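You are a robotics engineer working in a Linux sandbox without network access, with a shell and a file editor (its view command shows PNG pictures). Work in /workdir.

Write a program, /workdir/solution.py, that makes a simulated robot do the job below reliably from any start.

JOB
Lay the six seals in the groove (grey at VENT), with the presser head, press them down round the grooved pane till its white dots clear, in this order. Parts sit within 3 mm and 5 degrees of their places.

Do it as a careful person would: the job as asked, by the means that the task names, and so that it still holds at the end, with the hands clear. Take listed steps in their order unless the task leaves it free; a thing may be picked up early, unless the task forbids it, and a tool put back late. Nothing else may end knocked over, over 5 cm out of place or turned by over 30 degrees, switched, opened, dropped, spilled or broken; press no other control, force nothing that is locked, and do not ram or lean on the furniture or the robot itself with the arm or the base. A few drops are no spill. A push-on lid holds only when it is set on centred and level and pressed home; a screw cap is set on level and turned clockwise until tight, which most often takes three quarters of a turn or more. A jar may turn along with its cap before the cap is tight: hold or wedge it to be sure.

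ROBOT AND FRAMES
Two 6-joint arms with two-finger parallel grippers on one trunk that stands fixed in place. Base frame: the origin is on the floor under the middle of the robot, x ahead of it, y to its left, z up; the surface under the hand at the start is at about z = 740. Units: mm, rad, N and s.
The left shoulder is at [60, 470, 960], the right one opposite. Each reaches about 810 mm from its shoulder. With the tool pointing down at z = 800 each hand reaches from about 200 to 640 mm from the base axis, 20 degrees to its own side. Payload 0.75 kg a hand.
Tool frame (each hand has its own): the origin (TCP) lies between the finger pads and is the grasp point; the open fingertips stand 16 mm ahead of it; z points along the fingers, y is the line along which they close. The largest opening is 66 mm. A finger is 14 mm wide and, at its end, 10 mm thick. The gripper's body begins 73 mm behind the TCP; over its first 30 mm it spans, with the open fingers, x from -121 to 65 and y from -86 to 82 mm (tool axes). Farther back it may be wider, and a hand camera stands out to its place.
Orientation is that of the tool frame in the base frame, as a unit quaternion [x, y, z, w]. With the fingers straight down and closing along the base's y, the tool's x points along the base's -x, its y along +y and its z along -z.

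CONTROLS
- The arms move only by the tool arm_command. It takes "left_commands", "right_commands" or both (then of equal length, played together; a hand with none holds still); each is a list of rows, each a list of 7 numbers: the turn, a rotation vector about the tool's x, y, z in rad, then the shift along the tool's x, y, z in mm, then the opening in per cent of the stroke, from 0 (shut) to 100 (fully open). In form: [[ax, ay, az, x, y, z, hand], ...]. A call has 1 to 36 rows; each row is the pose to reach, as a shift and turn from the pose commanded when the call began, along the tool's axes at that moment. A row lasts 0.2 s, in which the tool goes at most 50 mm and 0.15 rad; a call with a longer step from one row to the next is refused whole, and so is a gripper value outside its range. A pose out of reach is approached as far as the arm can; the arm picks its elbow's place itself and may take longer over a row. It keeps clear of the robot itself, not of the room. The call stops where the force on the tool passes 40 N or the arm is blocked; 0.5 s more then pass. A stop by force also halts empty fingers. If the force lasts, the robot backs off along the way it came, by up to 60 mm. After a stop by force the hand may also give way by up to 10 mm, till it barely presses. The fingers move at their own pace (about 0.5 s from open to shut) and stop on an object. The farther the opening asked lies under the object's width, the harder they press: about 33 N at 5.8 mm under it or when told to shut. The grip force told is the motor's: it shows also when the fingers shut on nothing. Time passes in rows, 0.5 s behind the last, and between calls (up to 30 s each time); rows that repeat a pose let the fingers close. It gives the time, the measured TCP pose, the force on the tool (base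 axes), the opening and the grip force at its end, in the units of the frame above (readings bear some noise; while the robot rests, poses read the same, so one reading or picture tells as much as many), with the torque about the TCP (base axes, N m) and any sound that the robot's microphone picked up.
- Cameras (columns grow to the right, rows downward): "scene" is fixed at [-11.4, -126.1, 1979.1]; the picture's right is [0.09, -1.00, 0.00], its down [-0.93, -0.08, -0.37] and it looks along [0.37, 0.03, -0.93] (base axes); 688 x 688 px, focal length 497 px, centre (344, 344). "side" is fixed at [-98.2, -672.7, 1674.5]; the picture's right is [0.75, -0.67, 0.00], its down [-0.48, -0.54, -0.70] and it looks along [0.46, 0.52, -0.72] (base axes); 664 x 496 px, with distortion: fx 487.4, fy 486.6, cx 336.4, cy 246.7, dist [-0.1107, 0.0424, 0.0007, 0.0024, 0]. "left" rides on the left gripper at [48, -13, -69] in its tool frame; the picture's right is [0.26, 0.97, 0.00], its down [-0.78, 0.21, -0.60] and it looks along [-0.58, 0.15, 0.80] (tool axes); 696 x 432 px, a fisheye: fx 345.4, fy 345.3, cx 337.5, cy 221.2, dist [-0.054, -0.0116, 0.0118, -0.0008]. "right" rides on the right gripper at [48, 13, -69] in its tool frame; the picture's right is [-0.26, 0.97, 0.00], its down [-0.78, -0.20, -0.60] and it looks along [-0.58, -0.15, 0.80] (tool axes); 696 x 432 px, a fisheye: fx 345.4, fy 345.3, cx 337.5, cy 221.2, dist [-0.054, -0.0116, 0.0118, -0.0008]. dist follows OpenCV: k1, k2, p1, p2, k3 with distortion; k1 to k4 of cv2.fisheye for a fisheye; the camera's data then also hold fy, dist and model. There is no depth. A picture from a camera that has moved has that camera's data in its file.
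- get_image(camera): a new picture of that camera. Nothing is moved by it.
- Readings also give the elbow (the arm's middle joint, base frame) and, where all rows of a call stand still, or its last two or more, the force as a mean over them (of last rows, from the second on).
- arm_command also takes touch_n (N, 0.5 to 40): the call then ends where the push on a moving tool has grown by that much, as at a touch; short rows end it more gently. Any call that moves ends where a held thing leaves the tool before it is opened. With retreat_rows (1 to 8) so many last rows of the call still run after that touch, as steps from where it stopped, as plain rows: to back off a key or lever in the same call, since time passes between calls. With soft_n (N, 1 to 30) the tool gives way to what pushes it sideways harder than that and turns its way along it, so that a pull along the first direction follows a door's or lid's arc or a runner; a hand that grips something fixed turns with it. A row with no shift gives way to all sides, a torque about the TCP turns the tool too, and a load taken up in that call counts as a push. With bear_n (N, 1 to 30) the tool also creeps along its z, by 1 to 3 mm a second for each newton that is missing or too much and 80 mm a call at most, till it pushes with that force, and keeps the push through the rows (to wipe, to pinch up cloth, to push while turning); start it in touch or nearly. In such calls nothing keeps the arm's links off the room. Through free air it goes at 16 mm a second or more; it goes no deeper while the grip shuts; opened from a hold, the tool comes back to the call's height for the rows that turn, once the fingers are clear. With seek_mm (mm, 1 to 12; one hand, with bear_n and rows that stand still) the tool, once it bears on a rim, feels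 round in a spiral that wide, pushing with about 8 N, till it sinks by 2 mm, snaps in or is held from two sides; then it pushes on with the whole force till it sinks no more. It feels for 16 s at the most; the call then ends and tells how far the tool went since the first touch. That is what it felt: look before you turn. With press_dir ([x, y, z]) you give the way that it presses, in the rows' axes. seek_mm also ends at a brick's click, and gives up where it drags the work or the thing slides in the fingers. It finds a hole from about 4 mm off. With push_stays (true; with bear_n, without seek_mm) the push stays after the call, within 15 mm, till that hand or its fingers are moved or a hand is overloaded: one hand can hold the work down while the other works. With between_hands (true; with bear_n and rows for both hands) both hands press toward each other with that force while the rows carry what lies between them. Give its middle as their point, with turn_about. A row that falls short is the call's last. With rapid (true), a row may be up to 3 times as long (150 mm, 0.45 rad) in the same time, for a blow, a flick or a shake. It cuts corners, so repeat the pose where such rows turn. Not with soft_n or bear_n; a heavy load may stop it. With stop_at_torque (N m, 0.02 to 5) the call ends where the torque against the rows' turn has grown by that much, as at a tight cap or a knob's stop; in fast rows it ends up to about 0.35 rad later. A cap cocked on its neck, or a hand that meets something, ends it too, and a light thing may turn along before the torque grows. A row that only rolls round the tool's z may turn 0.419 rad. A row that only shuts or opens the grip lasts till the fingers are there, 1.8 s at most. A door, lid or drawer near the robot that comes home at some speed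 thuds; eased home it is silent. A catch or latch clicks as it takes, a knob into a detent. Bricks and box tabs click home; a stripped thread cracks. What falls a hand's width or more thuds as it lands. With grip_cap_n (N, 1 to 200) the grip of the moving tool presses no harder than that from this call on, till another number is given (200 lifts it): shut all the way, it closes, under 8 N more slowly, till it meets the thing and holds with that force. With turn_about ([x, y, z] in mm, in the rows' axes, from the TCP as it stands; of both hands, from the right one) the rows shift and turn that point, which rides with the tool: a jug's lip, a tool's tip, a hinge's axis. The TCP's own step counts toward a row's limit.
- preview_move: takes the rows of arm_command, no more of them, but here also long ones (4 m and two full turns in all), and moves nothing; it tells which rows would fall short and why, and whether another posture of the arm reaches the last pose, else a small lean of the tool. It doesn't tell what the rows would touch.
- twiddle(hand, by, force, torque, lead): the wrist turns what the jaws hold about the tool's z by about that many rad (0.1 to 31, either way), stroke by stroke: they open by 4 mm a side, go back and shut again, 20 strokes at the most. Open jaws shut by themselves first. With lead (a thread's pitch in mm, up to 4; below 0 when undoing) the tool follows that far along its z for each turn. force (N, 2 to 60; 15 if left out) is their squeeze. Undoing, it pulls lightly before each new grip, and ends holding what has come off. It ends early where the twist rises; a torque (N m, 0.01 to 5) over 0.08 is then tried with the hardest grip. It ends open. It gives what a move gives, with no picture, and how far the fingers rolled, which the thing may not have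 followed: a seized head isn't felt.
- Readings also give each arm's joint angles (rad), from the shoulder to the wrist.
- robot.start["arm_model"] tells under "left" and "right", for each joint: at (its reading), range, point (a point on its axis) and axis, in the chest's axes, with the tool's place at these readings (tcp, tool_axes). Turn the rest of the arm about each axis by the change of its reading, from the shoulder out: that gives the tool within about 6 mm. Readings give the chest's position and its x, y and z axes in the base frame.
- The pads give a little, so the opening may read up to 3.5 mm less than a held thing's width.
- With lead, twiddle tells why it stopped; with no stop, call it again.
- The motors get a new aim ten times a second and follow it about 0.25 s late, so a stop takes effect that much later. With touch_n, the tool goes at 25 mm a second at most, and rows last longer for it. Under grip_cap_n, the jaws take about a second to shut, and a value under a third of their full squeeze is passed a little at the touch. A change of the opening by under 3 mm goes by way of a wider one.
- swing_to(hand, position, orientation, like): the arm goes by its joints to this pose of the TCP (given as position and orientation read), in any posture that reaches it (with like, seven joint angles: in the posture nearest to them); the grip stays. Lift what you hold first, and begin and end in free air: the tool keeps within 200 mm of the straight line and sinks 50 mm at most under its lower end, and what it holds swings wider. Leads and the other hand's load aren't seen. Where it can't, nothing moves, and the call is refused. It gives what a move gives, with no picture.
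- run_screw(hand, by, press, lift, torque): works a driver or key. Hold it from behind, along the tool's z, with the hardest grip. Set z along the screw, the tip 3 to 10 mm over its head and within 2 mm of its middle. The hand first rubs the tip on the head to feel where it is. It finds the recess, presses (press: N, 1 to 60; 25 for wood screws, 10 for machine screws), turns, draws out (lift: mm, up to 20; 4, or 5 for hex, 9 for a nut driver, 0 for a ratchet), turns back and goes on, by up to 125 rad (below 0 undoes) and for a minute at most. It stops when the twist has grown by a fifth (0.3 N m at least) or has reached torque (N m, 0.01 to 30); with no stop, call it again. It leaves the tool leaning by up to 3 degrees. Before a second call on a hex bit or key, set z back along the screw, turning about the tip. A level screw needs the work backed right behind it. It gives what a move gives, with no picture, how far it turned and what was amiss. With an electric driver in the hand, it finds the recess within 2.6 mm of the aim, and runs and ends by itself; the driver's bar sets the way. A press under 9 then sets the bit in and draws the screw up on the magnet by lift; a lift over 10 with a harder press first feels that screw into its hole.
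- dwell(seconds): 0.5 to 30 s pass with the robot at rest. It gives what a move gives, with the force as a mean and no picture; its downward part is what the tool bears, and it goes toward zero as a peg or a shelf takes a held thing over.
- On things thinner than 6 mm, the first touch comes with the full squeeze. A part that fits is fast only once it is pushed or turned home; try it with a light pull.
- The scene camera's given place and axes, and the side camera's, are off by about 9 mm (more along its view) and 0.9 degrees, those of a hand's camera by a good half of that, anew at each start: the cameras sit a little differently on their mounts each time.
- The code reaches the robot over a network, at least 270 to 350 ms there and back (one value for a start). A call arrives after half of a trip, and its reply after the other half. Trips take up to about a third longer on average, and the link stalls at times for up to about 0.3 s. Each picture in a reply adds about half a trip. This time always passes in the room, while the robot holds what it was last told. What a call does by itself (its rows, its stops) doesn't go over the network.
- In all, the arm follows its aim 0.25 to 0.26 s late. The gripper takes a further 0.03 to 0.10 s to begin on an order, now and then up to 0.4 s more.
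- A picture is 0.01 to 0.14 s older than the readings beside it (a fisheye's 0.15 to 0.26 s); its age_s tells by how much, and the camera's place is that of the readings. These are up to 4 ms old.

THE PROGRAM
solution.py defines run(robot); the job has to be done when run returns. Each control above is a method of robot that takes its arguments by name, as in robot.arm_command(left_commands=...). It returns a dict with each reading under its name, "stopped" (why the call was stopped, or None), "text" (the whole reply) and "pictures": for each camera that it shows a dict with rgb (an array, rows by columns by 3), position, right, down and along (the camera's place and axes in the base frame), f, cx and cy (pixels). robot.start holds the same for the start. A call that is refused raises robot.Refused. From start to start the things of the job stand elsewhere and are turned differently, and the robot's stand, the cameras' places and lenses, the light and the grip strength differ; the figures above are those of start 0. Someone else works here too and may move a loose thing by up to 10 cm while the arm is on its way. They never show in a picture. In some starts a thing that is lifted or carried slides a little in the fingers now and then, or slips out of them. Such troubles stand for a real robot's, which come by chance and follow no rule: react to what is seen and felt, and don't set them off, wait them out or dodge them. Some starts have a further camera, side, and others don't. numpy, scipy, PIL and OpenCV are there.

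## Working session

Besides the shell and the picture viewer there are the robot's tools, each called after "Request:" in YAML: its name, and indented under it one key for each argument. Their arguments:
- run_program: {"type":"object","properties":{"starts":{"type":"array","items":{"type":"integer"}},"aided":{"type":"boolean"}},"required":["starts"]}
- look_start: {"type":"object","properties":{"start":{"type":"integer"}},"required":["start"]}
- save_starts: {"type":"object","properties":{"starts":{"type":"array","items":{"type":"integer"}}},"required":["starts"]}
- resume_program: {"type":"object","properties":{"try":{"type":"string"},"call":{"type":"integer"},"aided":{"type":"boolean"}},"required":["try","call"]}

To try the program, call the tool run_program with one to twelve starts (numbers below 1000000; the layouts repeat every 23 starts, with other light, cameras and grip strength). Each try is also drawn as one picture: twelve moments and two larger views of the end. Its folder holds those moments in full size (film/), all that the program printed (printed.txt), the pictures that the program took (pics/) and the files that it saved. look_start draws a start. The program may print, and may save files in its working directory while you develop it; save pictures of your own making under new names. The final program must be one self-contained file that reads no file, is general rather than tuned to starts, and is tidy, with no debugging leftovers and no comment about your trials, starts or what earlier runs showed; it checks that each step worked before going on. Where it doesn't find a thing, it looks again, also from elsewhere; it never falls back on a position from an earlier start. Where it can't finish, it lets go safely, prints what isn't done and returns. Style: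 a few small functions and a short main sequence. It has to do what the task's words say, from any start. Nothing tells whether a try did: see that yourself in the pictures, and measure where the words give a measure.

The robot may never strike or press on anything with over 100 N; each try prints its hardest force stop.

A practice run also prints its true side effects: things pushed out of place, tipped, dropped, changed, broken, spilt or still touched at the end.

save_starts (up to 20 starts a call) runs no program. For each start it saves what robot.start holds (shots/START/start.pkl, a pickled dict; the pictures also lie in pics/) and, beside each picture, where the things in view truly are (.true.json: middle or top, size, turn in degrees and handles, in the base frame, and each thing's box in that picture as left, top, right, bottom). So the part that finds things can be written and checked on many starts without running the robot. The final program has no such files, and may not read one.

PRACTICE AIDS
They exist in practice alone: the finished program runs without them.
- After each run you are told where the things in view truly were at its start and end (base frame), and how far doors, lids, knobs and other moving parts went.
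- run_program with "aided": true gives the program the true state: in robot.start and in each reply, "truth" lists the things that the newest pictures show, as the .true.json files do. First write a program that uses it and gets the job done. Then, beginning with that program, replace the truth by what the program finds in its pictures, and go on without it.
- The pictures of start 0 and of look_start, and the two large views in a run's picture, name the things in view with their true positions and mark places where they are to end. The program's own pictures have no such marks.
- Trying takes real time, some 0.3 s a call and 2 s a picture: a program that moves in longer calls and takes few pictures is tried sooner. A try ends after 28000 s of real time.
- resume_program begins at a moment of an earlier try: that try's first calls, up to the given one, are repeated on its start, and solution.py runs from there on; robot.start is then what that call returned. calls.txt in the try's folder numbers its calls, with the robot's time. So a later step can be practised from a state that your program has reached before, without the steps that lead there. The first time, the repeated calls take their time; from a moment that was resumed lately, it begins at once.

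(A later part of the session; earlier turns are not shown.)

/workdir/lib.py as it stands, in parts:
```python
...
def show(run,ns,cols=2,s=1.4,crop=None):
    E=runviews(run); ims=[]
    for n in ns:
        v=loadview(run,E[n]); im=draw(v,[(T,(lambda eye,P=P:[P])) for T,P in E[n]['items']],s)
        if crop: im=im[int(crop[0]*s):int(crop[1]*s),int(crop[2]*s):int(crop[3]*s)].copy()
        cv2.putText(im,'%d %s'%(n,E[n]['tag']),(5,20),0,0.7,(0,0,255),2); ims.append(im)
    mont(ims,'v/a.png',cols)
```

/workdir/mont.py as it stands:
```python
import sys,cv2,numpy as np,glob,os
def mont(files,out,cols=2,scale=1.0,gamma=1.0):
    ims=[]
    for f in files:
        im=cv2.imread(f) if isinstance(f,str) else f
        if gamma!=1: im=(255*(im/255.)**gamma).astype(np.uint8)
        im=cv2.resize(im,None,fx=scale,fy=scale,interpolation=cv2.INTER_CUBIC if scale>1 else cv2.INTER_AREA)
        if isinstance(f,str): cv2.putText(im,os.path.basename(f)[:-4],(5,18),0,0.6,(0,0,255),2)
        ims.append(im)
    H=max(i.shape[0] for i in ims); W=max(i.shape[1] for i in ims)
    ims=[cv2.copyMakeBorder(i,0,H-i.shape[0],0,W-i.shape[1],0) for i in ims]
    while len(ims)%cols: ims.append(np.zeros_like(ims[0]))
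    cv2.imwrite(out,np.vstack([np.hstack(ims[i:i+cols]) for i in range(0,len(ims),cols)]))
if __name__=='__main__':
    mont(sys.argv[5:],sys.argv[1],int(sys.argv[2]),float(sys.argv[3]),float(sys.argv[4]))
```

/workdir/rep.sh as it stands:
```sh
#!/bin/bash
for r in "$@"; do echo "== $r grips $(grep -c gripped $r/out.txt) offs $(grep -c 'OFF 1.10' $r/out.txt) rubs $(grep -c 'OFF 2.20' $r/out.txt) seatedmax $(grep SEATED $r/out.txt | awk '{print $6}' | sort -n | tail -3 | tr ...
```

Request:
run_program:
  starts: [34,36,38,40,41,42,43,44]
  aided: true

```text
start 34: the program ran to its end; ended at 886 s after 381 calls; force stops 0; side effects: none; picture: runs/023_start34/film.png
truly, at the start (base frame, mm): corner seal middle [427.0, 47.0, 748.0], turned -124.0 degrees; corner seal middle [516.0, 595.0, 748.0], turned 138.0 degrees; corner seal middle [327.0, 550.0, 748.0], turned 0.0 degrees; corner seal middle [342.0, 115.0, 748.0], turned -166.0 degrees; straight seal middle [303.0, -103.0, 748.0], turned 95.0 degrees; vent seal middle [420.0, 588.0, 748.0], turned 141.0 degrees; presser head middle [552.0, -87.0, 769.0], turned -143.0 degrees; grooved pane middle [378.0, 331.0, 766.0], turned -90.0 degrees; seal leaflet middle [722.0, 314.0, 873.0], turned -93.0 degrees
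truly, at the end (base frame, mm): corner seal middle [320.0, 218.0, 774.0], turned 134.0 degrees; corner seal middle [320.0, 444.0, 774.0], turned 45.0 degrees; corner seal middle [436.0, 218.0, 774.0], turned -135.0 degrees; corner seal middle [436.0, 443.0, 774.0], turned -46.0 degrees; straight seal middle [468.0, 330.0, 774.0], turned 90.0 degrees; vent seal middle [288.0, 331.0, 774.0], turned -90.0 degrees; presser head middle [553.0, -84.0, 769.0], turned -144.0 degrees; grooved pane middle [378.0, 331.0, 766.0], turned -90.0 degrees
Trouble in seal_pane: the corner is not where it was
Trouble in seal_pane: stopped in row 5 (left hand): the force on the tool changed by as much as was asked; the commanded pose now lies on the row's line, as far along as the tool got

start 36: the program ran to its end; ended at 877 s after 381 calls; force stops 0; side effects: none; picture: runs/023_start36/film.png
truly, at the start (base frame, mm): corner seal middle [418.0, 16.0, 748.0], turned 129.0 degrees; corner seal middle [452.0, 600.0, 748.0], turned 143.0 degrees; corner seal middle [395.0, 515.0, 748.0], turned -14.0 degrees; corner seal middle [252.0, 106.0, 748.0], turned -76.0 degrees; straight seal middle [309.0, -144.0, 748.0], turned -160.0 degrees; vent seal middle [265.0, 660.0, 748.0], turned -63.0 degrees; presser head middle [584.0, -47.0, 769.0], turned -169.0 degrees; grooved pane middle [378.0, 260.0, 766.0], turned -90.0 degrees; seal leaflet middle [727.0, 260.0, 873.0], turned -90.0 degrees
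truly, at the end (base frame, mm): corner seal middle [320.0, 373.0, 774.0], turned 45.0 degrees; corner seal middle [436.0, 147.0, 774.0], turned -135.0 degrees; corner seal middle [436.0, 373.0, 774.0], turned -45.0 degrees; corner seal middle [320.0, 146.0, 774.0], turned 135.0 degrees; straight seal middle [468.0, 259.0, 774.0], turned -90.0 degrees; vent seal middle [288.0, 260.0, 774.0], turned 90.0 degrees; presser head middle [583.0, -46.0, 769.0], turned -168.0 degrees; grooved pane middle [378.0, 260.0, 766.0], turned -90.0 degrees

start 38: the program ran to its end; ended at 475 s after 176 calls; force stops 0; side effects: none; picture: runs/023_start38/film.png
truly, at the start (base frame, mm): corner seal middle [472.0, 92.0, 748.0], turned 96.0 degrees; corner seal middle [472.0, 574.0, 748.0], turned 82.0 degrees; corner seal middle [253.0, 483.0, 748.0], turned -162.0 degrees; corner seal middle [289.0, 4.0, 748.0], turned -179.0 degrees; straight seal middle [331.0, -46.0, 748.0], turned -9.0 degrees; vent seal middle [243.0, 678.0, 748.0], turned -171.0 degrees; presser head middle [603.0, -82.0, 769.0], turned -17.0 degrees; grooved pane middle [343.0, 295.0, 766.0], turned -90.0 degrees; seal leaflet middle [691.0, 295.0, 873.0], turned -90.0 degrees
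truly, at the end (base frame, mm): corner seal middle [472.0, 92.0, 748.0], turned 96.0 degrees; corner seal middle [399.0, 410.0, 775.0], turned 136.0 degrees; corner seal middle [253.0, 483.0, 748.0], turned -162.0 degrees; corner seal middle [289.0, 4.0, 748.0], turned -179.0 degrees; straight seal middle [331.0, -46.0, 748.0], turned -9.0 degrees; vent seal middle [243.0, 678.0, 748.0], turned -171.0 degrees; presser head middle [603.0, -82.0, 769.0], turned -17.0 degrees; grooved pane middle [343.0, 295.0, 766.0], turned -90.0 degrees
Trouble in seal_pane: the corner is not where it was
Trouble in seal_pane: the corner can't be made out in the fingers
Trouble in seal_pane: a corner seal does not sit in the groove
Trouble in seal_pane: a corner seal does not sit in the groove
Trouble in seal_pane: a corner seal does not sit in the groove
Not done: of six seals, 0 are laid and 0 are pressed down.

start 40: the program ran to its end; ended at 1009 s after 409 calls; force stops 0; side effects: none; picture: runs/023_start40/film.png
truly, at the start (base frame, mm): corner seal middle [564.0, -28.0, 748.0], turned 156.0 degrees; corner seal middle [588.0, 453.0, 748.0], turned -45.0 degrees; corner seal middle [410.0, 399.0, 748.0], turned -111.0 degrees; corner seal middle [331.0, -7.0, 748.0], turned 131.0 degrees; straight seal middle [403.0, -138.0, 748.0], turned -22.0 degrees; vent seal middle [401.0, 594.0, 748.0], turned 61.0 degrees; presser head middle [655.0, -128.0, 769.0], turned 78.0 degrees; grooved pane middle [449.0, 189.0, 766.0], turned -90.0 degrees
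truly, at the end (base frame, mm): corner seal middle [391.0, 77.0, 774.0], turned 135.0 degrees; corner seal middle [391.0, 303.0, 774.0], turned 45.0 degrees; corner seal middle [507.0, 303.0, 774.0], turned -45.0 degrees; corner seal middle [507.0, 76.0, 774.0], turned -135.0 degrees; straight seal middle [538.0, 190.0, 774.0], turned -90.0 degrees; vent seal middle [359.0, 189.0, 774.0], turned -90.0 degrees; presser head middle [651.0, -130.0, 769.0], turned 75.0 degrees; grooved pane middle [449.0, 189.0, 766.0], turned -90.0 degrees
Trouble in seal_pane: the corner is not where it was

start 41: the program ran to its end; ended at 215 s after 35 calls; force stops 0; side effects: none; picture: runs/023_start41/film.png
truly, at the start (base frame, mm): corner seal middle [463.0, 51.0, 748.0], turned -7.0 degrees; corner seal middle [524.0, 537.0, 748.0], turned 131.0 degrees; corner seal middle [387.0, 481.0, 748.0], turned -113.0 degrees; corner seal middle [327.0, 23.0, 748.0], turned 125.0 degrees; straight seal middle [354.0, -138.0, 748.0], turned 117.0 degrees; vent seal middle [247.0, 610.0, 748.0], turned -114.0 degrees; presser head middle [626.0, -73.0, 769.0], turned -50.0 degrees; grooved pane middle [378.0, 260.0, 766.0], turned -90.0 degrees; seal leaflet middle [727.0, 260.0, 873.0], turned -90.0 degrees
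truly, at the end (base frame, mm): corner seal middle [463.0, 51.0, 748.0], turned -7.0 degrees; corner seal middle [524.0, 537.0, 748.0], turned 131.0 degrees; corner seal middle [387.0, 481.0, 748.0], turned -113.0 degrees; corner seal middle [327.0, 23.0, 748.0], turned 125.0 degrees; straight seal middle [354.0, -138.0, 748.0], turned 117.0 degrees; vent seal middle [247.0, 610.0, 748.0], turned -114.0 degrees; presser head middle [626.0, -73.0, 769.0], turned -50.0 degrees; grooved pane middle [378.0, 260.0, 766.0], turned -90.0 degrees
Trouble in seal_pane: no way was found to take the vent
Trouble in seal_pane: no way was found to take the vent
Trouble in seal_pane: no way was found to take the vent
Trouble in seal_pane: no way was found to take the vent
Trouble in seal_pane: no way was found to take the vent
Not done: of six seals, 0 are laid and 0 are pressed down.

start 42: the program ran to its end; ended at 1084 s after 447 calls; force stops 0; side effects: none; picture: runs/023_start42/film.png
truly, at the start (base frame, mm): corner seal middle [555.0, 16.0, 748.0], turned -8.0 degrees; corner seal middle [514.0, 450.0, 748.0], turned 76.0 degrees; corner seal middle [327.0, 412.0, 748.0], turned -124.0 degrees; corner seal middle [315.0, -11.0, 748.0], turned 57.0 degrees; straight seal middle [292.0, -143.0, 748.0], turned 141.0 degrees; vent seal middle [320.0, 532.0, 748.0], turned 81.0 degrees; presser head middle [430.0, -41.0, 769.0], turned -74.0 degrees; grooved pane middle [413.0, 225.0, 766.0], turned -90.0 degrees; seal leaflet middle [762.0, 225.0, 873.0], turned -90.0 degrees
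truly, at the end (base frame, mm): corner seal middle [355.0, 112.0, 774.0], turned 134.0 degrees; corner seal middle [471.0, 111.0, 774.0], turned -136.0 degrees; corner seal middle [355.0, 338.0, 774.0], turned 46.0 degrees; corner seal middle [471.0, 338.0, 774.0], turned -45.0 degrees; straight seal middle [503.0, 225.0, 774.0], turned 90.0 degrees; vent seal middle [324.0, 225.0, 774.0], turned -90.0 degrees; presser head middle [429.0, -42.0, 769.0], turned -74.0 degrees; grooved pane middle [413.0, 225.0, 766.0], turned -90.0 degrees
Trouble in seal_pane: stopped in row 4 (left hand): the force on the tool changed by as much as was asked; the commanded pose now lies on the row's line, as far along as the tool got
Trouble in seal_pane: stopped in row 2 (left hand): the force on the tool changed by as much as was asked; the commanded pose now lies on the row's line, as far along as the tool got
Trouble in seal_pane: stopped in row 3 (left hand): the force on the tool changed by as much as was asked; the commanded pose now lies on the row's line, as far along as the tool got

start 43: the program ran to its end; ended at 805 s after 347 calls; force stops 0; side effects: none; picture: runs/023_start43/film.png
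truly, at the start (base frame, mm): corner seal middle [408.0, 77.0, 748.0], turned 148.0 degrees; corner seal middle [527.0, 635.0, 748.0], turned 110.0 degrees; corner seal middle [353.0, 534.0, 748.0], turned 174.0 degrees; corner seal middle [336.0, 7.0, 748.0], turned 144.0 degrees; straight seal middle [321.0, -79.0, 748.0], turned -22.0 degrees; vent seal middle [271.0, 632.0, 748.0], turned 16.0 degrees; presser head middle [457.0, -56.0, 769.0], turned -58.0 degrees; grooved pane middle [343.0, 295.0, 766.0], turned -90.0 degrees; seal leaflet middle [691.0, 295.0, 873.0], turned -90.0 degrees
truly, at the end (base frame, mm): corner seal middle [285.0, 408.0, 774.0], turned 45.0 degrees; corner seal middle [401.0, 408.0, 774.0], turned -46.0 degrees; corner seal middle [284.0, 183.0, 774.0], turned 134.0 degrees; corner seal middle [400.0, 182.0, 774.0], turned -135.0 degrees; straight seal middle [433.0, 294.0, 774.0], turned -90.0 degrees; vent seal middle [253.0, 295.0, 774.0], turned -90.0 degrees; presser head middle [458.0, -55.0, 769.0], turned -62.0 degrees; grooved pane middle [343.0, 295.0, 766.0], turned -90.0 degrees

start 44: the program ran to its end; ended at 817 s after 353 calls; force stops 0; side effects: none; picture: runs/023_start44/film.png
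truly, at the start (base frame, mm): corner seal middle [451.0, 66.0, 748.0], turned -72.0 degrees; corner seal middle [538.0, 515.0, 748.0], turned -23.0 degrees; corner seal middle [330.0, 504.0, 748.0], turned 17.0 degrees; corner seal middle [275.0, 151.0, 748.0], turned 105.0 degrees; straight seal middle [337.0, -12.0, 748.0], turned 34.0 degrees; vent seal middle [345.0, 648.0, 748.0], turned -123.0 degrees; presser head middle [594.0, -32.0, 769.0], turned -162.0 degrees; grooved pane middle [413.0, 295.0, 766.0], turned -90.0 degrees; seal leaflet middle [762.0, 295.0, 873.0], turned -90.0 degrees
truly, at the end (base frame, mm): corner seal middle [472.0, 408.0, 774.0], turned -46.0 degrees; corner seal middle [472.0, 182.0, 774.0], turned -135.0 degrees; corner seal middle [355.0, 408.0, 774.0], turned 45.0 degrees; corner seal middle [355.0, 182.0, 774.0], turned 135.0 degrees; straight seal middle [503.0, 295.0, 774.0], turned 90.0 degrees; vent seal middle [324.0, 296.0, 774.0], turned 90.0 degrees; presser head middle [594.0, -32.0, 769.0], turned -160.0 degrees; grooved pane middle [413.0, 295.0, 766.0], turned -90.0 degrees
```

```bash
cd /workdir; ./rep.sh runs/023_*; grep -v "   drive" runs/023_start41/out.txt | cut -c1-330 | head -40; echo; grep -v "   drive" runs/023_start38/out.txt | cut -c1-260 | sed -n '30,200p'
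```

```text
== runs/023_start34 grips 9 offs 6 rubs 2 seatedmax 0.54 0.95 0.98  gripz -1.53 2.26 
#69 t184  TROUBLE the corner is not where it was
#131 t323  TROUBLE stopped in row 5 (left hand): the force on the tool changed by as much as was asked; the commanded pose now lie
== runs/023_start36 grips 10 offs 6 rubs 3 seatedmax 0.64 0.68 0.76  gripz -2.35 1.5 
== runs/023_start38 grips 6 offs 3 rubs 3 seatedmax 3.62 3.73 4.48  gripz -1.49 0.18 
#36 t117  TROUBLE the corner is not where it was
#52 t157  TROUBLE the corner can't be made out in the fingers
#86 t241  TROUBLE a corner seal does not sit in the groove
#131 t357  TROUBLE a corner seal does not sit in the groove
#175 t470  TROUBLE a corner seal does not sit in the groove
== runs/023_start40 grips 11 offs 6 rubs 2 seatedmax 0.28 0.31 0.39  gripz -2.41 1.08 
#37 t138  TROUBLE the corner is not where it was
== runs/023_start41 grips 0 offs 0 rubs 0 seatedmax  gripz 
#31 t86  TROUBLE no way was found to take the vent
#32 t86  TROUBLE no way was found to take the vent
#33 t86  TROUBLE no way was found to take the vent
#34 t86  TROUBLE no way was found to take the vent
#35 t86  TROUBLE no way was found to take the vent
== runs/023_start42 grips 11 offs 6 rubs 2 seatedmax 0.34 0.45 0.46  gripz -2.44 2.24 
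#117 t306  TROUBLE stopped in row 4 (left hand): the force on the tool changed by as much as was asked; the commanded pose now lie
#132 t353  TROUBLE stopped in row 2 (left hand): the force on the tool changed by as much as was asked; the commanded pose now lie
#274 t699  TROUBLE stopped in row 3 (left hand): the force on the tool changed by as much as was asked; the commanded pose now lie
== runs/023_start43 grips 9 offs 6 rubs 2 seatedmax 0.54 1.25 1.25  gripz -1.93 2.47 
== runs/023_start44 grips 9 offs 6 rubs 3 seatedmax 0.53 0.56 0.58  gripz -2.92 2.38 
#16 t48  fingers 0.67 [-8.51  2.18  3.    0.   -0.   -0.  ]
#16 t48  fingers 0.92 [-8.45  2.22  3.03  0.   -0.01 -0.  ]
#16 t48  fingers 1.00 [-8.49  2.24  3.14  0.   -0.   -0.  ]
#16 t48  fingers 0.91 [-8.47  2.19  3.03  0.   -0.   -0.  ]
#16 t48  fingers 0.83 [-8.49  2.22  3.13  0.   -0.   -0.  ]
#16 t48 [v1] pane 0.98 291 [ 1.08 -1.25  4.3   0.08 -0.08 -0.03]
#16 t48  solve [0.09] [368.33 248.53] [-0.55 -0.31 -0.09  6.52  0.25  0.47] [0. 0. 0. 0. 0. 0.]
#16 t48 [v2] pane 0.95 357 [-0.89  1.06  3.39 -0.   -0.    0.  ]
#16 t48  solve [1.37 1.84] [370.5  247.09] [-0.57 -0.46  0.28  6.48 -0.04  0.33] [0. 0. 0. 0. 0. 0.]
#16 t48 [v3] pane 0.98 334 [ 0.37  0.75 -0.32 -0.   -0.01  0.  ]
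#16 t48  solve [1.21 2.03 0.69] [370.5  247.23] [-0.56 -0.45  0.28  6.5   0.14  0.29] [0. 0. 0. 0. 0. 0.]
#16 t48 [v4] pane 0.98 323 [-3.9   3.09 -1.3   0.    0.    0.03]
#16 t48  solve [0.6  2.52 0.99 1.14] [370.94 247.45] [-0.57 -0.47  0.12  6.49  0.27  0.27] [0. 0. 0. 0. 0. 0.]
#16 t48 [v5] pane 0.94 269 [-3.53 -1.68  1.14  0.   -0.   -0.03]
#16 t48  solve [0.73 2.15 0.85 1.36 1.03] [369.99 247.61] [-0.54 -0.6   0.35  6.51  0.21  0.43] [0. 0. 0. 0. 0. 0.]
#29 t86  fingers 0.89 [ 5.7  -2.38 -0.15  0.   -0.   -0.  ]
#29 t86  fingers 0.68 [ 5.67 -2.38 -0.04  0.   -0.   -0.  ]
#29 t86  fingers 0.91 [ 5.68 -2.36 -0.08  0.   -0.   -0.  ]
#29 t86  fingers 1.00 [ 5.69 -2.37 -0.14  0.   -0.   -0.  ]
#29 t86  fingers 0.97 [ 5.68 -2.32 -0.11  0.   -0.    0.  ]
#29 t86 [v6] pane 0.92 408 [ 1.39  4.06  0.82 -0.    0.05 -0.01]
#29 t86  solve [0.72 2.15 0.84 1.36 1.02 0.31] [377.56 258.66] [-2.54 -0.61  0.36  6.5   0.2   0.42] [-0.98  0.01  0.33  0.32 -0.76 -3.33]
#29 t86 [v7] pane 0.91 402 [-3.98  7.52 -2.39 -0.01  0.01 -0.  ]
#29 t86  solve [0.77 2.16 0.85 1.4  1.1  1.16 0.8 ] [378.   258.77] [-2.57 -0.55  0.24  6.49  0.28  0.3 ] [-0.64 -0.21  0.74  0.89 -1.39 -3.67]
#29 t86 [v8] pane 0.96 323 [ 4.12 20.57 -1.77 -0.01 -0.    0.07]
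#29 t86  solve [0.82 2.19 0.85 1.45 1.19 1.35 0.72 1.07] [378.79 259.29] [-2.68 -0.48  0.08  6.47  0.39  0.14] [-0.38 -0.11  0.48  0.87 -1.61 -3.34]
#29 t86 [v9] pane 0.96 291 [ 3.87  1.81 -0.79 -0.   -0.   -0.04]
#29 t86  solve [0.85 2.2  0.85 1.48 1.24 1.46 0.36 0.3  0.82] [379.47 259.97] [-2.81 -0.44  0.    6.46  0.44  0.06] [-0.25 -0.06  0.31  0.9  -1.71 -3.26]
#29 t86 [v10] pane 0.94 299 [ 5.56  2.19 -1.01 -0.   -0.   -0.04]
#29 t86  solve [0.86 2.2  0.85 1.5  1.26 1.46 0.45 0.5  0.86 0.67] [379.61 260.  ] [-2.82 -0.42 -0.04  6.45  0.47  0.01] [-0.23 -0.17  0.46  0.91 -1.8  -3.24]
#31 t86  survey [('corner', [393.0, 479.0, 740.0]), ('corner', [463.0, 53.0, 740.0]), ('corner', [322.0, 22.0, 740.0]), ('corner', [522.0, 533.0, 740.0]), ('vent', [249.0, 609.0, 740.0]), ('straight', [351.0, -135.0, 740.0]), ('vent', [302.0, 203.0, 770.0]), ('corner', [768.0, -266.0, 740.0]), ('presser', [627.0, -75.0, 740.0])]
#31 t86  TROUBLE no way was found to take the vent
#32 t86  survey [('corner', [393.0, 479.0, 740.0]), ('corner', [463.0, 53.0, 740.0]), ('corner', [322.0, 22.0, 740.0]), ('corner', [522.0, 533.0, 740.0]), ('vent', [249.0, 609.0, 740.0]), ('straight', [351.0, -135.0, 740.0]), ('vent', [302.0, 215.0, 770.0]), ('corner', [768.0, -266.0, 740.0]), ('presser', [627.0, -75.0, 740.0])]
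#32 t86  TROUBLE no way was found to take the vent
#33 t86  survey [('corner', [393.0, 479.0, 740.0]), ('corner', [463.0, 53.0, 740.0]), ('corner', [322.0, 22.0, 740.0]), ('corner', [522.0, 533.0, 740.0]), ('vent', [249.0, 609.0, 740.0]), ('straight', [351.0, -135.0, 740.0]), ('vent', [302.0, 215.0, 770.0]), ('corner', [768.0, -266.0, 740.0]), ('presser', [627.0, -75.0, 740.0])]
#33 t86  TROUBLE no way was found to take the vent
#34 t86  survey [('corner', [393.0, 479.0, 740.0]), ('corner', [463.0, 53.0, 740.0]), ('corner', [322.0, 22.0, 740.0]), ('corner', [522.0, 533.0, 740.0]), ('vent', [249.0, 609.0, 740.0]), ('straight', [351.0, -135.0, 740.0]), ('vent', [302.0, 215.0, 770.0]), ('corner', [768.0, -266.0, 740.0]), ('presser', [627.0, -75.0, 740.0])]
#34 t86  TROUBLE no way was found to take the vent
#35 t86  survey [('corner', [393.0, 479.0, 740.0]), ('corner', [463.0, 53.0, 740.0]), ('corner', [322.0, 22.0, 740.0]), ('corner', [522.0, 533.0, 740.0]), ('vent', [249.0, 609.0, 740.0]), ('straight', [351.0, -135.0, 740.0]), ('vent', [302.0, 215.0, 770.0]), ('corner', [768.0, -266.0, 740.0]), ('presser', [627.0, -75.0, 740.0])]
#35 t86  TROUBLE no way was found to take the vent

#29 t85  solve [0.35 0.66 0.79 0.82 0.27 0.69 0.34 0.67 0.83] [342.78 296.87] [ 0.21  0.04  0.17 -1.25 -0.21  1.97] [-0.54  0.11  0.19  1.05  0.4  -0.58]
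#29 t85 [v12] pane 0.95 311 [ 4.72  5.76 -0.26 -0.   -0.   -0.04]
#29 t85  solve [0.37 0.67 0.8  0.82 0.31 0.69 0.26 0.63 0.77 0.45] [342.8  296.87] [ 0.21  0.04  0.16 -1.25 -0.2   1.96] [-0.53  0.03  0.29  1.06  0.33 -0.56]
#31 t85  survey [('corner', [282.0, 7.0, 740.0]), ('corner', [261.0, 480.0, 740.0]), ('corner', [471.0, 570.0, 740.0]), ('corner', [457.0, 93.0, 740.0]), ('vent', [252.0, 672.0, 740.0]), ('straight', [324.0, -39.0, 740.0]), ('presser', [588.0, -81.0, 740.0])] 
#31 t85  === SLOT 0
#34 t114  spot [('corner', array([465., 580., 740.]))]
#34 t114 [v13] measure corner 1.00 108 [ 1.48 -2.   -1.78  0.    0.    0.04] [467.   578.36 738.2 ] TRUE [472.0, 574.0, 748.0] yaw 82.0 tilt 0 z [740.0, 755.0]
#34 t114  PLAN corner left 0.61 [ 9.  0. 22.] lean 12.00 36.00 [413. 421. 766.]
#36 t117 [v14] measure corner 0.03 2 [-2.87  1.49 -0.03 -0.   -0.    0.02] [464.17 580.15 738.18] TRUE [432.0, 540.0, 748.0] yaw 82.0 tilt 0 z [740.0, 756.0]
#36 t117  TROUBLE the corner is not where it was
#41 t129  survey [('corner', [282.0, 7.0, 740.0]), ('corner', [261.0, 480.0, 740.0]), ('corner', [417.0, 525.0, 740.0]), ('corner', [457.0, 93.0, 740.0]), ('vent', [252.0, 672.0, 740.0]), ('straight', [324.0, -39.0, 740.0]), ('presser', [588.0, -81.0, 740.0])]
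#41 t129  === SLOT 0
#44 t144  spot [('corner', array([414., 529., 740.]))]
#44 t144 [v15] measure corner 1.00 110 [-0.02  2.27 -1.69  0.    0.    0.02] [414.46 531.37 738.29] TRUE [419.0, 528.0, 748.0] yaw 81.0 tilt 0 z [740.0, 755.0]
#44 t144  PLAN corner left 0.61 [ 9.  0. 22.] lean 12.00 36.00 [413. 421. 766.]
#46 t148 [v16] measure corner 1.00 76 [ 0.75  0.06  0.42 -0.   -0.   -0.  ] [415.2  531.39 738.75] TRUE [419.0, 528.0, 748.0] yaw 81.0 tilt 0 z [740.0, 755.0]
#50 t155  gripped 11.40 [-0.24 -0.33 -0.05]
#52 t157 [v17] held 0.21 9 [ -4.85   0.57  19.57  -1.47 -10.65  -4.96]
#52 t157  TROUBLE the corner can't be made out in the fingers
#57 t177  survey [('corner', [282.0, 7.0, 740.0]), ('corner', [261.0, 480.0, 740.0]), ('corner', [405.0, 524.0, 740.0]), ('corner', [457.0, 93.0, 740.0]), ('vent', [252.0, 672.0, 740.0]), ('straight', [324.0, -39.0, 740.0]), ('presser', [588.0, -81.0, 740.0])]
#57 t177  === SLOT 0
#59 t189  spot [('corner', array([402., 533., 740.]))]
#59 t189 [v18] measure corner 0.94 103 [-1.34  0.71 -1.08  0.   -0.    0.07] [400.1  532.98 738.89] TRUE [397.0, 530.0, 748.0] yaw 84.0 tilt 180 z [740.0, 756.0]
#59 t189  PLAN corner left 0.61 [ 9.  0. 22.] lean 12.00 36.00 [413. 421. 766.]
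#61 t194 [v19] measure corner 0.95 82 [-0.37 -4.06  0.51 -0.01 -0.   -0.04] [399.79 529.42 739.33] TRUE [397.0, 530.0, 748.0] yaw 84.0 tilt 180 z [740.0, 756.0]
#66 t202  gripped 11.10 [-0.18 -0.09 -0.64]
#69 t205 [v20] held 0.97 57 [-1.72 -0.44  0.15 -0.05 -0.12 -0.72]
#71 t209 [v21] held 0.90 52 [-1.24 -0.47 -0.11 -0.13 -0.04 -0.41]
#71 t209 [v22] pane 0.96 98 [-0.84  0.38 -0.55  0.    0.   -0.  ]
#73 t212 [v23] held 0.85 50 [-1.63 -0.49 -0.   -0.13  0.06 -0.74]
#73 t212 [v24] pane 0.91 62 [ 0.62 -0.29  0.38 -0.   -0.    0.  ]
#77 t218  OFF 1.10 [[-0.1, -0.7, 2.8], [-0.5, -0.4, 2.7], [-0.6, 0.2, 2.5]] [ 0. -1. 11.]
#78 t224  OFF 2.20 [[-0.3, 0.3, -0.1], [-0.5, -0.6, 0.0], [-1.2, -1.2, 0.1]] [-2.  1. 11.]
#82 t233 [v25] pane 0.99 89 [ 0.22 -0.33 -0.09 -0.   -0.    0.  ]
#82 t233  SHADE 0 0.00 0.25
#82 t233 [v26] SEATED 0 3.28 [-1.2  1.8  1.4  1.1  1.   1.   1.1  1.3  1.5  2.   2.3  2.8  3.3  3.8  4.7  5.1] TRUE [400.0, 410.0, 775.0] yaw 136.0 tilt 176 z [764.0, 786.0]
#84 t237 [v27] pane 0.97 143 [ 0.15 -0.11  0.13  0.    0.    0.  ]
#84 t237  SHADE 0 0.00 0.29
#84 t237 [v28] SEATED 0 3.73 [-1.5  1.6  1.3  1.   1.1  0.7  1.   1.3  1.3  1.8  2.2  2.7  4.   5.   6.8  6.2] TRUE [400.0, 410.0, 775.0] yaw 136.0 tilt 176 z [764.0, 786.0]
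#86 t241 [v29] pane 0.97 86 [-0.26 -0.3   0.09 -0.   -0.   -0.  ]
#86 t241  SHADE 0 0.01 0.23
#86 t241 [v30] SEATED 0 3.27 [-0.7  1.9  1.6  1.2  1.1  1.2  1.2  1.5  1.7  2.   2.4  2.8  3.4  4.   4.5  5.1] TRUE [400.0, 410.0, 775.0] yaw 136.0 tilt 176 z [764.0, 786.0]
#86 t241  TROUBLE a corner seal does not sit in the groove
#88 t246  survey [('corner', [282.0, 7.0, 740.0]), ('corner', [261.0, 480.0, 740.0]), ('corner', [402.0, 411.0, 770.0]), ('corner', [457.0, 93.0, 740.0]), ('vent', [252.0, 672.0, 740.0]), ('straight', [324.0, -39.0, 740.0]), ('presser', [588.0, -81.0, 740.0])]
#90 t261  spot [('corner', array([402., 412., 770.]))]
#90 t261 [v31] measure corner 0.95 104 [ 2.65 -0.67 -0.46  0.01  0.02 -0.04] [404.58 411.52 769.71] TRUE [400.0, 410.0, 775.0] yaw 136.0 tilt 176 z [764.0, 786.0]
#90 t261  PLAN corner left 0.00 [-0.  0. 22.] lean 0.00 36.00 [459. 465. 740.]
#92 t272 [v32] measure corner 0.87 82 [ 0.52 -0.36 -0.07 -0.02 -0.   -0.  ] [405.08 411.18 769.75] TRUE [400.0, 410.0, 775.0] yaw 136.0 tilt 176 z [764.0, 786.0]
#96 t279  gripped 11.80 [-1.29  0.45 -1.49]
#98 t281 [v33] held 0.88 51 [-4.84 -0.27  2.11 -0.23 -0.33 -1.57]
#100 t287 [v34] held 0.92 54 [-4.24 -0.21  2.95 -0.12 -0.82 -0.67]
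#104 t297  === SLOT 0
#106 t304  spot [('corner', array([462., 478., 740.]))]
#106 t304 [v35] measure corner 0.94 103 [-0.46  0.01 -1.19 -0.    0.    0.01] [461.35 477.63 738.75] TRUE [461.0, 479.0, 748.0] yaw 1.0 tilt 180 z [740.0, 756.0]
#106 t304  PLAN corner left 0.61 [ 9.  0. 22.] lean 12.00 36.00 [413. 421. 766.]
#108 t309 [v36] measure corner 1.00 80 [-3.55  0.08  0.51 -0.    0.01 -0.05] [458.39 477.7  739.25] TRUE [461.0, 479.0, 748.0] yaw 1.0 tilt 180 z [740.0, 756.0]
#111 t314  gripped 11.00 [-0.04  0.69  0.18]
#113 t317 [v37] held 0.95 52 [-2.28 -0.52 -0.17  0.09  0.11 -1.43]
#115 t323 [v38] held 0.87 47 [-1.97 -0.49 -0.19  0.1  -0.03 -1.08]
#115 t323 [v39] pane 0.96 96 [-0.66  0.18 -0.52 -0.    0.    0.  ]
#117 t326 [v40] held 0.89 50 [-2.16 -0.58 -0.35  0.02  0.2  -1.23]
#117 t326 [v41] pane 0.85 58 [ 0.33 -0.2  -0.05 -0.   -0.    0.  ]
#122 t334  OFF 1.10 [[-0.2, -1.1, 3.0], [-1.0, -0.8, 2.5], [-1.3, -0.0, 2.3]] [ 3. -1. 11.]
#123 t340  OFF 2.20 [[0.4, 0.3, -0.2], [0.2, -0.7, -0.2], [-0.6, -1.3, -0.1]] [-4. -0. 10.]
#127 t349 [v42] pane 0.95 88 [ 0.39 -0.57 -0.02 -0.   -0.    0.  ]
#127 t349  SHADE 0 0.00 0.25
#127 t349 [v43] SEATED 0 3.16 [-0.9  1.9  1.5  1.3  1.2  1.1  1.2  1.4  1.7  1.6  2.1  2.6  3.2  3.7  4.5  4.8] TRUE [399.0, 410.0, 775.0] yaw 137.0 tilt 176 z [764.0, 786.0]
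#129 t352 [v44] pane 0.96 141 [ 0.43 -0.26  0.44  0.   -0.    0.  ]
#129 t352  SHADE 0 0.00 0.29
#129 t352 [v45] SEATED 0 3.39 [-1.9  1.9  1.1  1.2  1.   1.1  0.8  1.   1.4  1.6  2.   2.7  3.6  4.4  5.9  5.7] TRUE [399.0, 410.0, 775.0] yaw 137.0 tilt 176 z [764.0, 786.0]
#131 t357 [v46] pane 0.98 85 [-0.05 -0.37  0.05 -0.   -0.   -0.  ]
#131 t357  SHADE 0 0.01 0.24
#131 t357 [v47] SEATED 0 3.18 [-0.4  2.3  1.7  1.5  1.2  1.3  1.2  1.7  1.8  1.9  2.1  2.8  3.3  4.   4.4  5. ] TRUE [399.0, 410.0, 775.0] yaw 137.0 tilt 176 z [764.0, 786.0]
#131 t357  TROUBLE a corner seal does not sit in the groove
#133 t362  survey [('corner', [282.0, 7.0, 740.0]), ('corner', [261.0, 480.0, 740.0]), ('corner', [402.0, 411.0, 770.0]), ('corner', [457.0, 93.0, 740.0]), ('vent', [252.0, 672.0, 740.0]), ('straight', [324.0, -39.0, 740.0]), ('presser', [588.0, -81.0, 740.0])
#135 t377  spot [('corner', array([405., 412., 770.]))]
#135 t377 [v48] measure corner 0.95 104 [ 0.3  -0.85  1.09 -0.    0.02 -0.04] [404.75 411.28 771.35] TRUE [399.0, 410.0, 775.0] yaw 137.0 tilt 176 z [764.0, 786.0]
#135 t377  PLAN corner left 0.00 [-0.  0. 22.] lean 0.00 36.00 [459. 465. 740.]
#137 t387 [v49] measure corner 0.91 86 [-0.13  0.15 -1.37 -0.01 -0.    0.  ] [404.67 411.4  770.08] TRUE [399.0, 410.0, 775.0] yaw 137.0 tilt 176 z [764.0, 786.0]
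#140 t393  gripped 12.10 [ 0.58 -0.63 -1.34]
#142 t394 [v50] held 0.76 48 [-3.15 -0.18  3.41 -0.11 -0.76 -1.34]
#144 t401 [v51] held 0.81 51 [-3.11 -0.17  3.49 -0.11 -0.66 -1.28]
#148 t411  === SLOT 0
#150 t418  spot [('corner', array([462., 478., 740.]))]
#150 t418 [v52] measure corner 0.94 103 [-0.66 -0.32 -1.35 -0.    0.    0.03] [460.91 477.3  738.59] TRUE [460.0, 478.0, 748.0] yaw 2.0 tilt 180 z [740.0, 756.0]
#150 t418  PLAN corner left 0.61 [ 9.  0. 22.] lean 12.00 36.00 [413. 421. 766.]
#152 t423 [v53] measure corner 0.95 82 [-3.62 -0.23  1.38 -0.    0.   -0.04] [457.85 477.07 739.94] TRUE [460.0, 478.0, 748.0] yaw 2.0 tilt 180 z [740.0, 756.0]
#155 t428  gripped 11.30 [ 0.45  0.6  -0.93]
#157 t431 [v54] held 0.93 54 [-2.62 -0.41  1.54  0.06 -0.37 -1.25]
#159 t437 [v55] held 0.88 50 [-3.   -0.45  1.13 -0.72 -0.12 -1.64]
#159 t437 [v56] pane 0.96 94 [-0.91  0.13 -0.46 -0.    0.   -0.  ]
#161 t439 [v57] held 0.86 50 [-1.61 -0.47  0.7   0.1  -0.28 -0.52]
#161 t439 [v58] pane 0.87 61 [ 0.58 -0.24  0.33 -0.   -0.    0.  ]
#166 t447  OFF 1.10 [[-0.3, -1.7, 2.8], [-1.5, -1.1, 2.4], [-1.8, 0.2, 1.9]] [-3.  2. 10.]
#167 t453  OFF 2.20 [[0.5, 0.2, -0.7], [0.1, -0.8, -0.5], [-0.7, -1.4, -0.4]] [ 1.  0. 12.]
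#171 t462 [v59] pane 0.95 87 [ 0.25 -0.51  0.09 -0.   -0.    0.  ]
#171 t462  SHADE 0 0.00 0.25
#171 t462 [v60] SEATED 0 3.62 [-1.2  1.8  1.4  1.3  1.1  1.1  1.3  1.5  1.9  1.9  2.5  3.1  3.6  4.3  5.1  5.4] TRUE [399.0, 410.0, 775.0] yaw 136.0 tilt 176 z [764.0, 786.0]
#173 t466 [v61] pane 0.95 141 [ 0.22  0.01 -0.26  0.    0.    0.  ]
#173 t466  SHADE 0 0.00 0.29
#173 t466 [v62] SEATED 0 4.48 [-2.1  1.5  1.1  1.1  0.8  1.   1.   1.4  1.5  2.   2.7  3.1  4.6  6.1  7.7  7.7] TRUE [399.0, 410.0, 775.0] yaw 136.0 tilt 176 z [764.0, 786.0]
#175 t470 [v63] pane 0.95 84 [-0.12 -0.09  0.02 -0.   -0.   -0.  ]
#175 t470  SHADE 0 0.01 0.23
#175 t470 [v64] SEATED 0 3.49 [-0.8  2.1  1.7  1.3  1.2  1.3  1.4  1.8  2.   2.1  2.6  3.   3.7  4.3  4.7  5.2] TRUE [399.0, 410.0, 775.0] yaw 136.0 tilt 176 z [764.0, 786.0]
#175 t470  TROUBLE a corner seal does not sit in the groove
```

View /workdir/runs/023_start38/film.png

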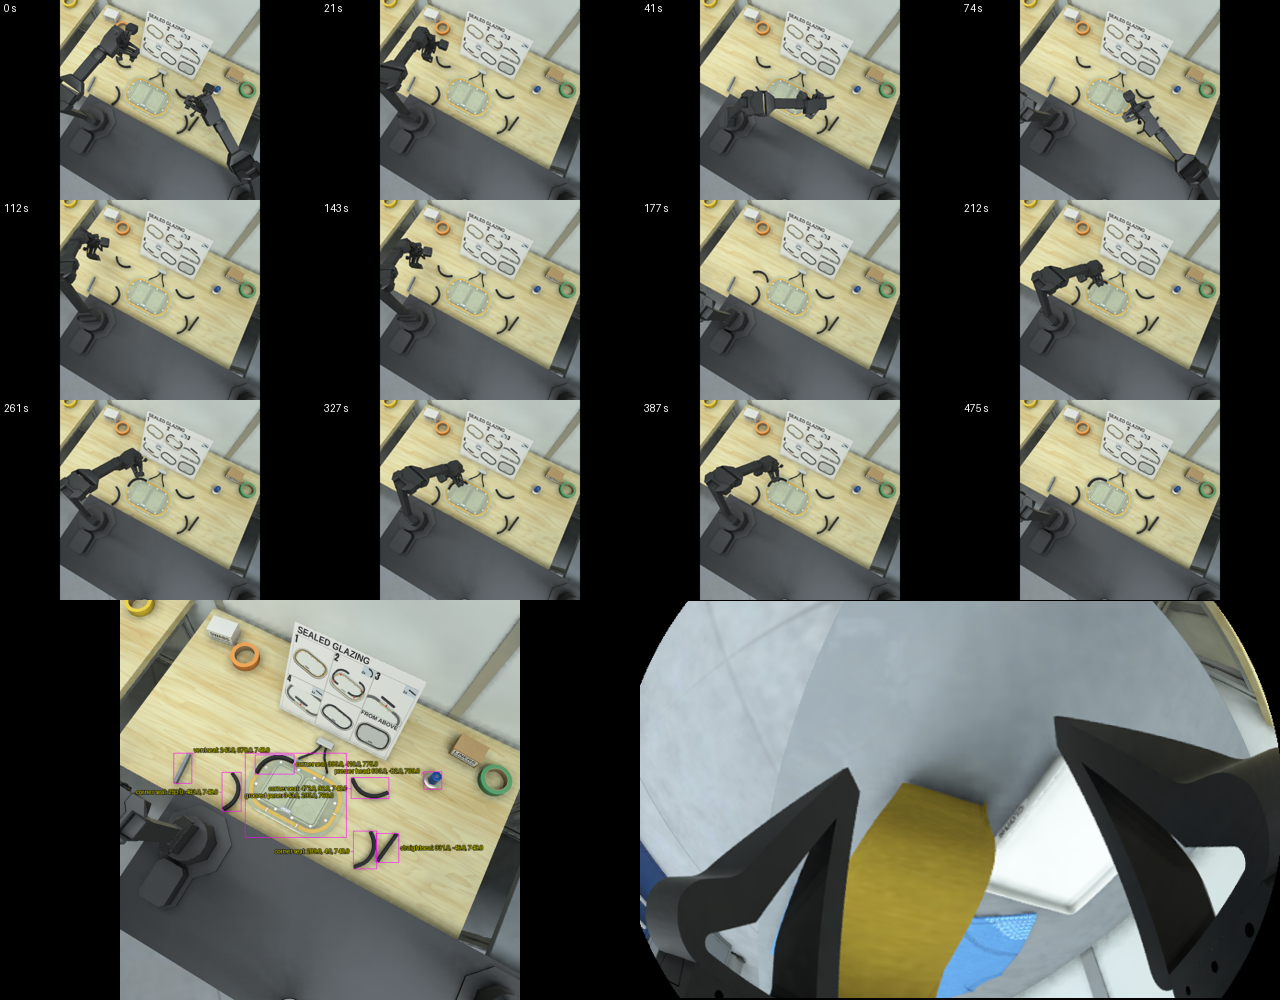

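```bash
cd /workdir && export OMP_NUM_THREADS=1 OPENBLAS_NUM_THREADS=1; sed -n '/^#46 /,/^#57 /p' runs/023_start38/out.txt | cut -c1-220; python -c "
from lib import *
show('runs/023_start38',[16,17,19,20],2)"; sed -n 44,58p runs/023_start38/calls.txt | cut -c1-200
```

```text
#46 t148 [v16] measure corner 1.00 76 [ 0.75  0.06  0.42 -0.   -0.   -0.  ] [415.2  531.39 738.75] TRUE [419.0, 528.0, 748.0] yaw 81.0 tilt 0 z [740.0, 755.0]
#47 t150     drive l [403. 524. 789.] bow 0.00 err [ 1.1 -0.7  1.6] [ 0.2 -0.1 -0.1] way [ -3  19  10   7 -22 -12] dq [ 4 -4 -2 -4  2  5] lag [-6 10 12 -6 -7 -3] F [2 1 5] w 36.00
#48 t151     drive l [402. 524. 788.] bow 0.00 err [ 0.5 -0.4  0.8] [ 0.2 -0.1 -0.1] way [-4  4  2  4 -2 -5] dq [ 3 -2 -1 -3  0  3] lag [-6 10 11 -5 -6 -3] F [3 0 4] w 36.00
#49 t153     drive l [402. 524. 761.] bow 0.00 err [ 0.2 -0.3  0.2] [ 0.  -0.  -0.2] way [ -3  74   4  30 -72 -38] dq [ 1  0  0  0  0 -2] lag [-6  9 11 -7 -6  1] F [2 0 4] w 36.00
#50 t155  gripped 11.40 [-0.24 -0.33 -0.05]
#51 t157     drive l [400. 525. 830.] bow 0.00 err [-1.4  1.  -0.2] [ 0.1  0.2 -0.2] way [   0 -182  -25  -61  199   85] dq [-2 -1  2 -4  2 -3] lag [ -1 -25  -2  -8  -1  10] F [ 0  0 -8] w 0.00
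#52 t157 [v17] held 0.21 9 [ -4.85   0.57  19.57  -1.47 -10.65  -4.96]
#52 t157  TROUBLE the corner can't be made out in the fingers
#54 t170     drive l [402. 526. 882.] bow 0.00 err [-0.7  0.  -0.4] [ 0.2 -0.2 -0. ] way [   0 -106  -53  -27  155   47] dq [ 0 -3  6 -1 -6  0] lag [ -2 -22  -7  -9   7   8] F [ 0  0 -7] w 12.80
#56 t177     drive l [ 92. 757. 985.] bow 0 err [-1.1 -1.3 -5.2] [-0.7 -0.7  0.1] way [-1191  -335    -7  -227   289  1951] dq [-12   7  11  13  -7 -14] lag [  8 -28 -12 -23   7  22] F [ 0  5 -3] w 12.80
#57 t177  survey [('corner', [282.0, 7.0, 740.0]), ('corner', [261.0, 480.0, 740.0]), ('corner', [405.0, 524.0, 740.0]), ('corner', [457.0, 93.0, 740.0]), ('vent', [252.0, 672.0, 740.0]), ('straight', [324.0, -39.0, 740.
44 144.8 s get_image
45 147.9 s arm_command
46 148.2 s get_image
47 149.8 s arm_command
48 150.9 s arm_command
49 153.3 s arm_command
50 154.9 s arm_command
51 157.2 s arm_command
52 157.5 s get_image
53 167.6 s arm_command
54 169.9 s arm_command
55 175.4 s arm_command
56 177.2 s arm_command
57 177.5 s get_image
58 188.9 s arm_command
```

View /workdir/v/a.png

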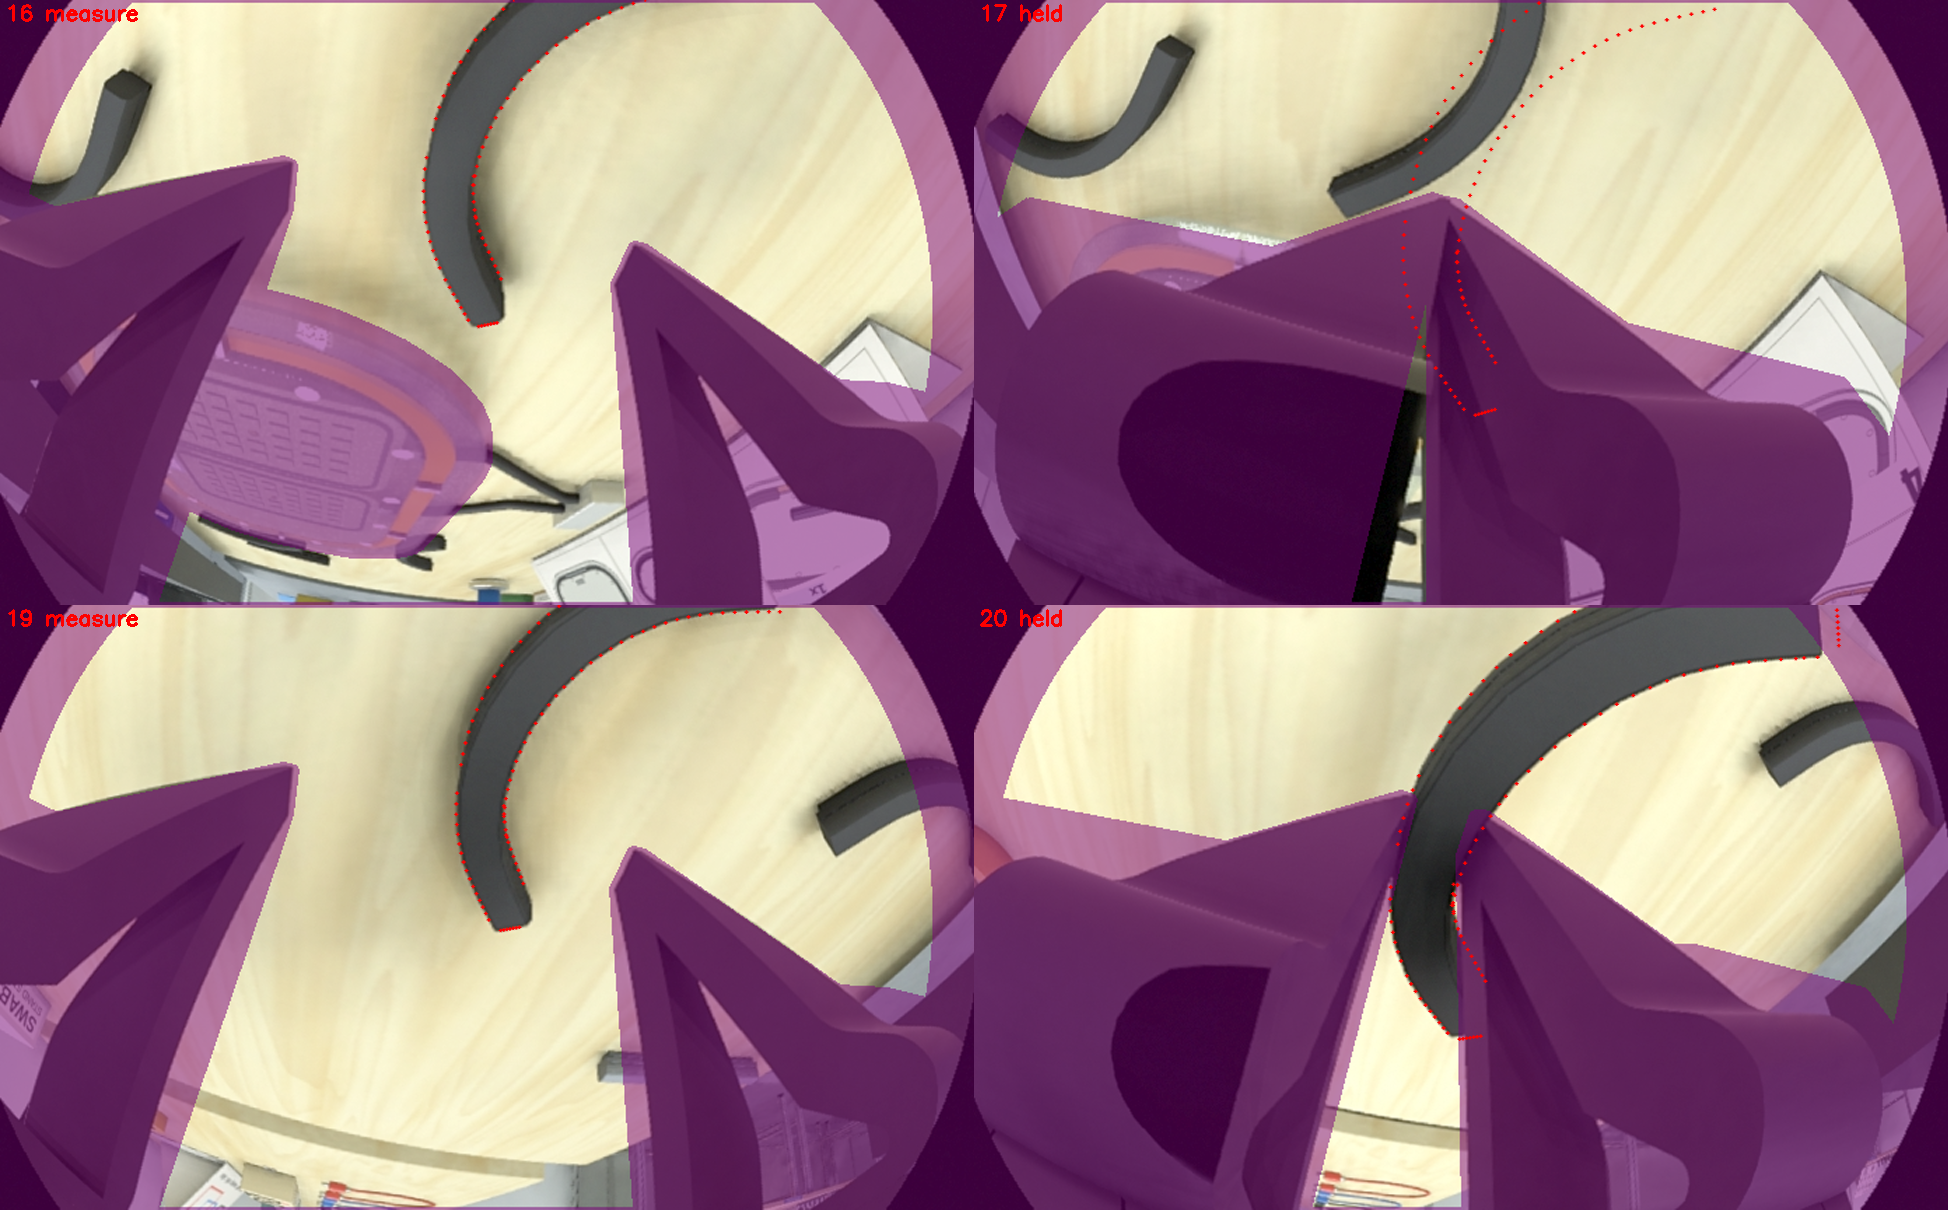

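```bash
cd /workdir && for r in runs/01[0-9]_* runs/02[0-3]_*; do [ -f $r/out.txt ] || continue; awk -v r=$r '
/PLAN/ {kind=$4; if($3=="PLAN")kind=$4}
/left the tool|can.t be made out|not as it was|has slid/ && /STOP|TROUBLE/ && !pend {pend=1; pk=kind; msg=$0}
pend && /measure/ && $5==pk {print r, pk, substr(msg,1,60), "|", substr($0,index($0,"TRUE")); pend=0}
' $r/out.txt; done; grep -h -o "TRUE.*tilt [0-9]*" runs/0[12]*/out.txt | awk '{print $NF}' | sort -n | uniq -c
```

```text
runs/018_start27 corner #141 t321  STOP stopped in row 1 (left hand): the held thing | TRUE [550.0, 111.0, 748.0] yaw -13.0 tilt 180 z [740.0, 756.0]
runs/019_start33 corner #114 t273  STOP stopped in row 6 (left hand): the held thing | TRUE [559.0, -5.0, 748.0] yaw -71.0 tilt 0 z [740.0, 755.0]
runs/021_start35 presser #259 t651  STOP stopped in row 1 (right hand): the held thin | TRUE [590.0, -128.0, 769.0] yaw -52.0 tilt 0 z [740.0, 798.0]
runs/021_start35 presser #310 t795  STOP stopped in row 7 (left hand): the held thing | TRUE [329.0, 9.0, 769.0] yaw -53.0 tilt 0 z [740.0, 798.0]
runs/021_start37 presser #362 t807  STOP stopped in row 8 (right hand): the held thin | TRUE [429.0, 0.0, 769.0] yaw 118.0 tilt 0 z [740.0, 798.0]
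runs/021_start39 corner #93 t244  TROUBLE the corner is not as it was in the fingers | TRUE [476.0, 311.0, 778.0] yaw -15.0 tilt 0 z [770.0, 786.0]
runs/023_start38 corner #52 t157  TROUBLE the corner can't be made out in the finger | TRUE [397.0, 530.0, 748.0] yaw 84.0 tilt 180 z [740.0, 756.0]
    987 0
     41 1
     23 2
     10 3
      5 4
      2 5
      6 6
      1 9
      2 30
     53 176
     18 177
     10 178
     34 180
```

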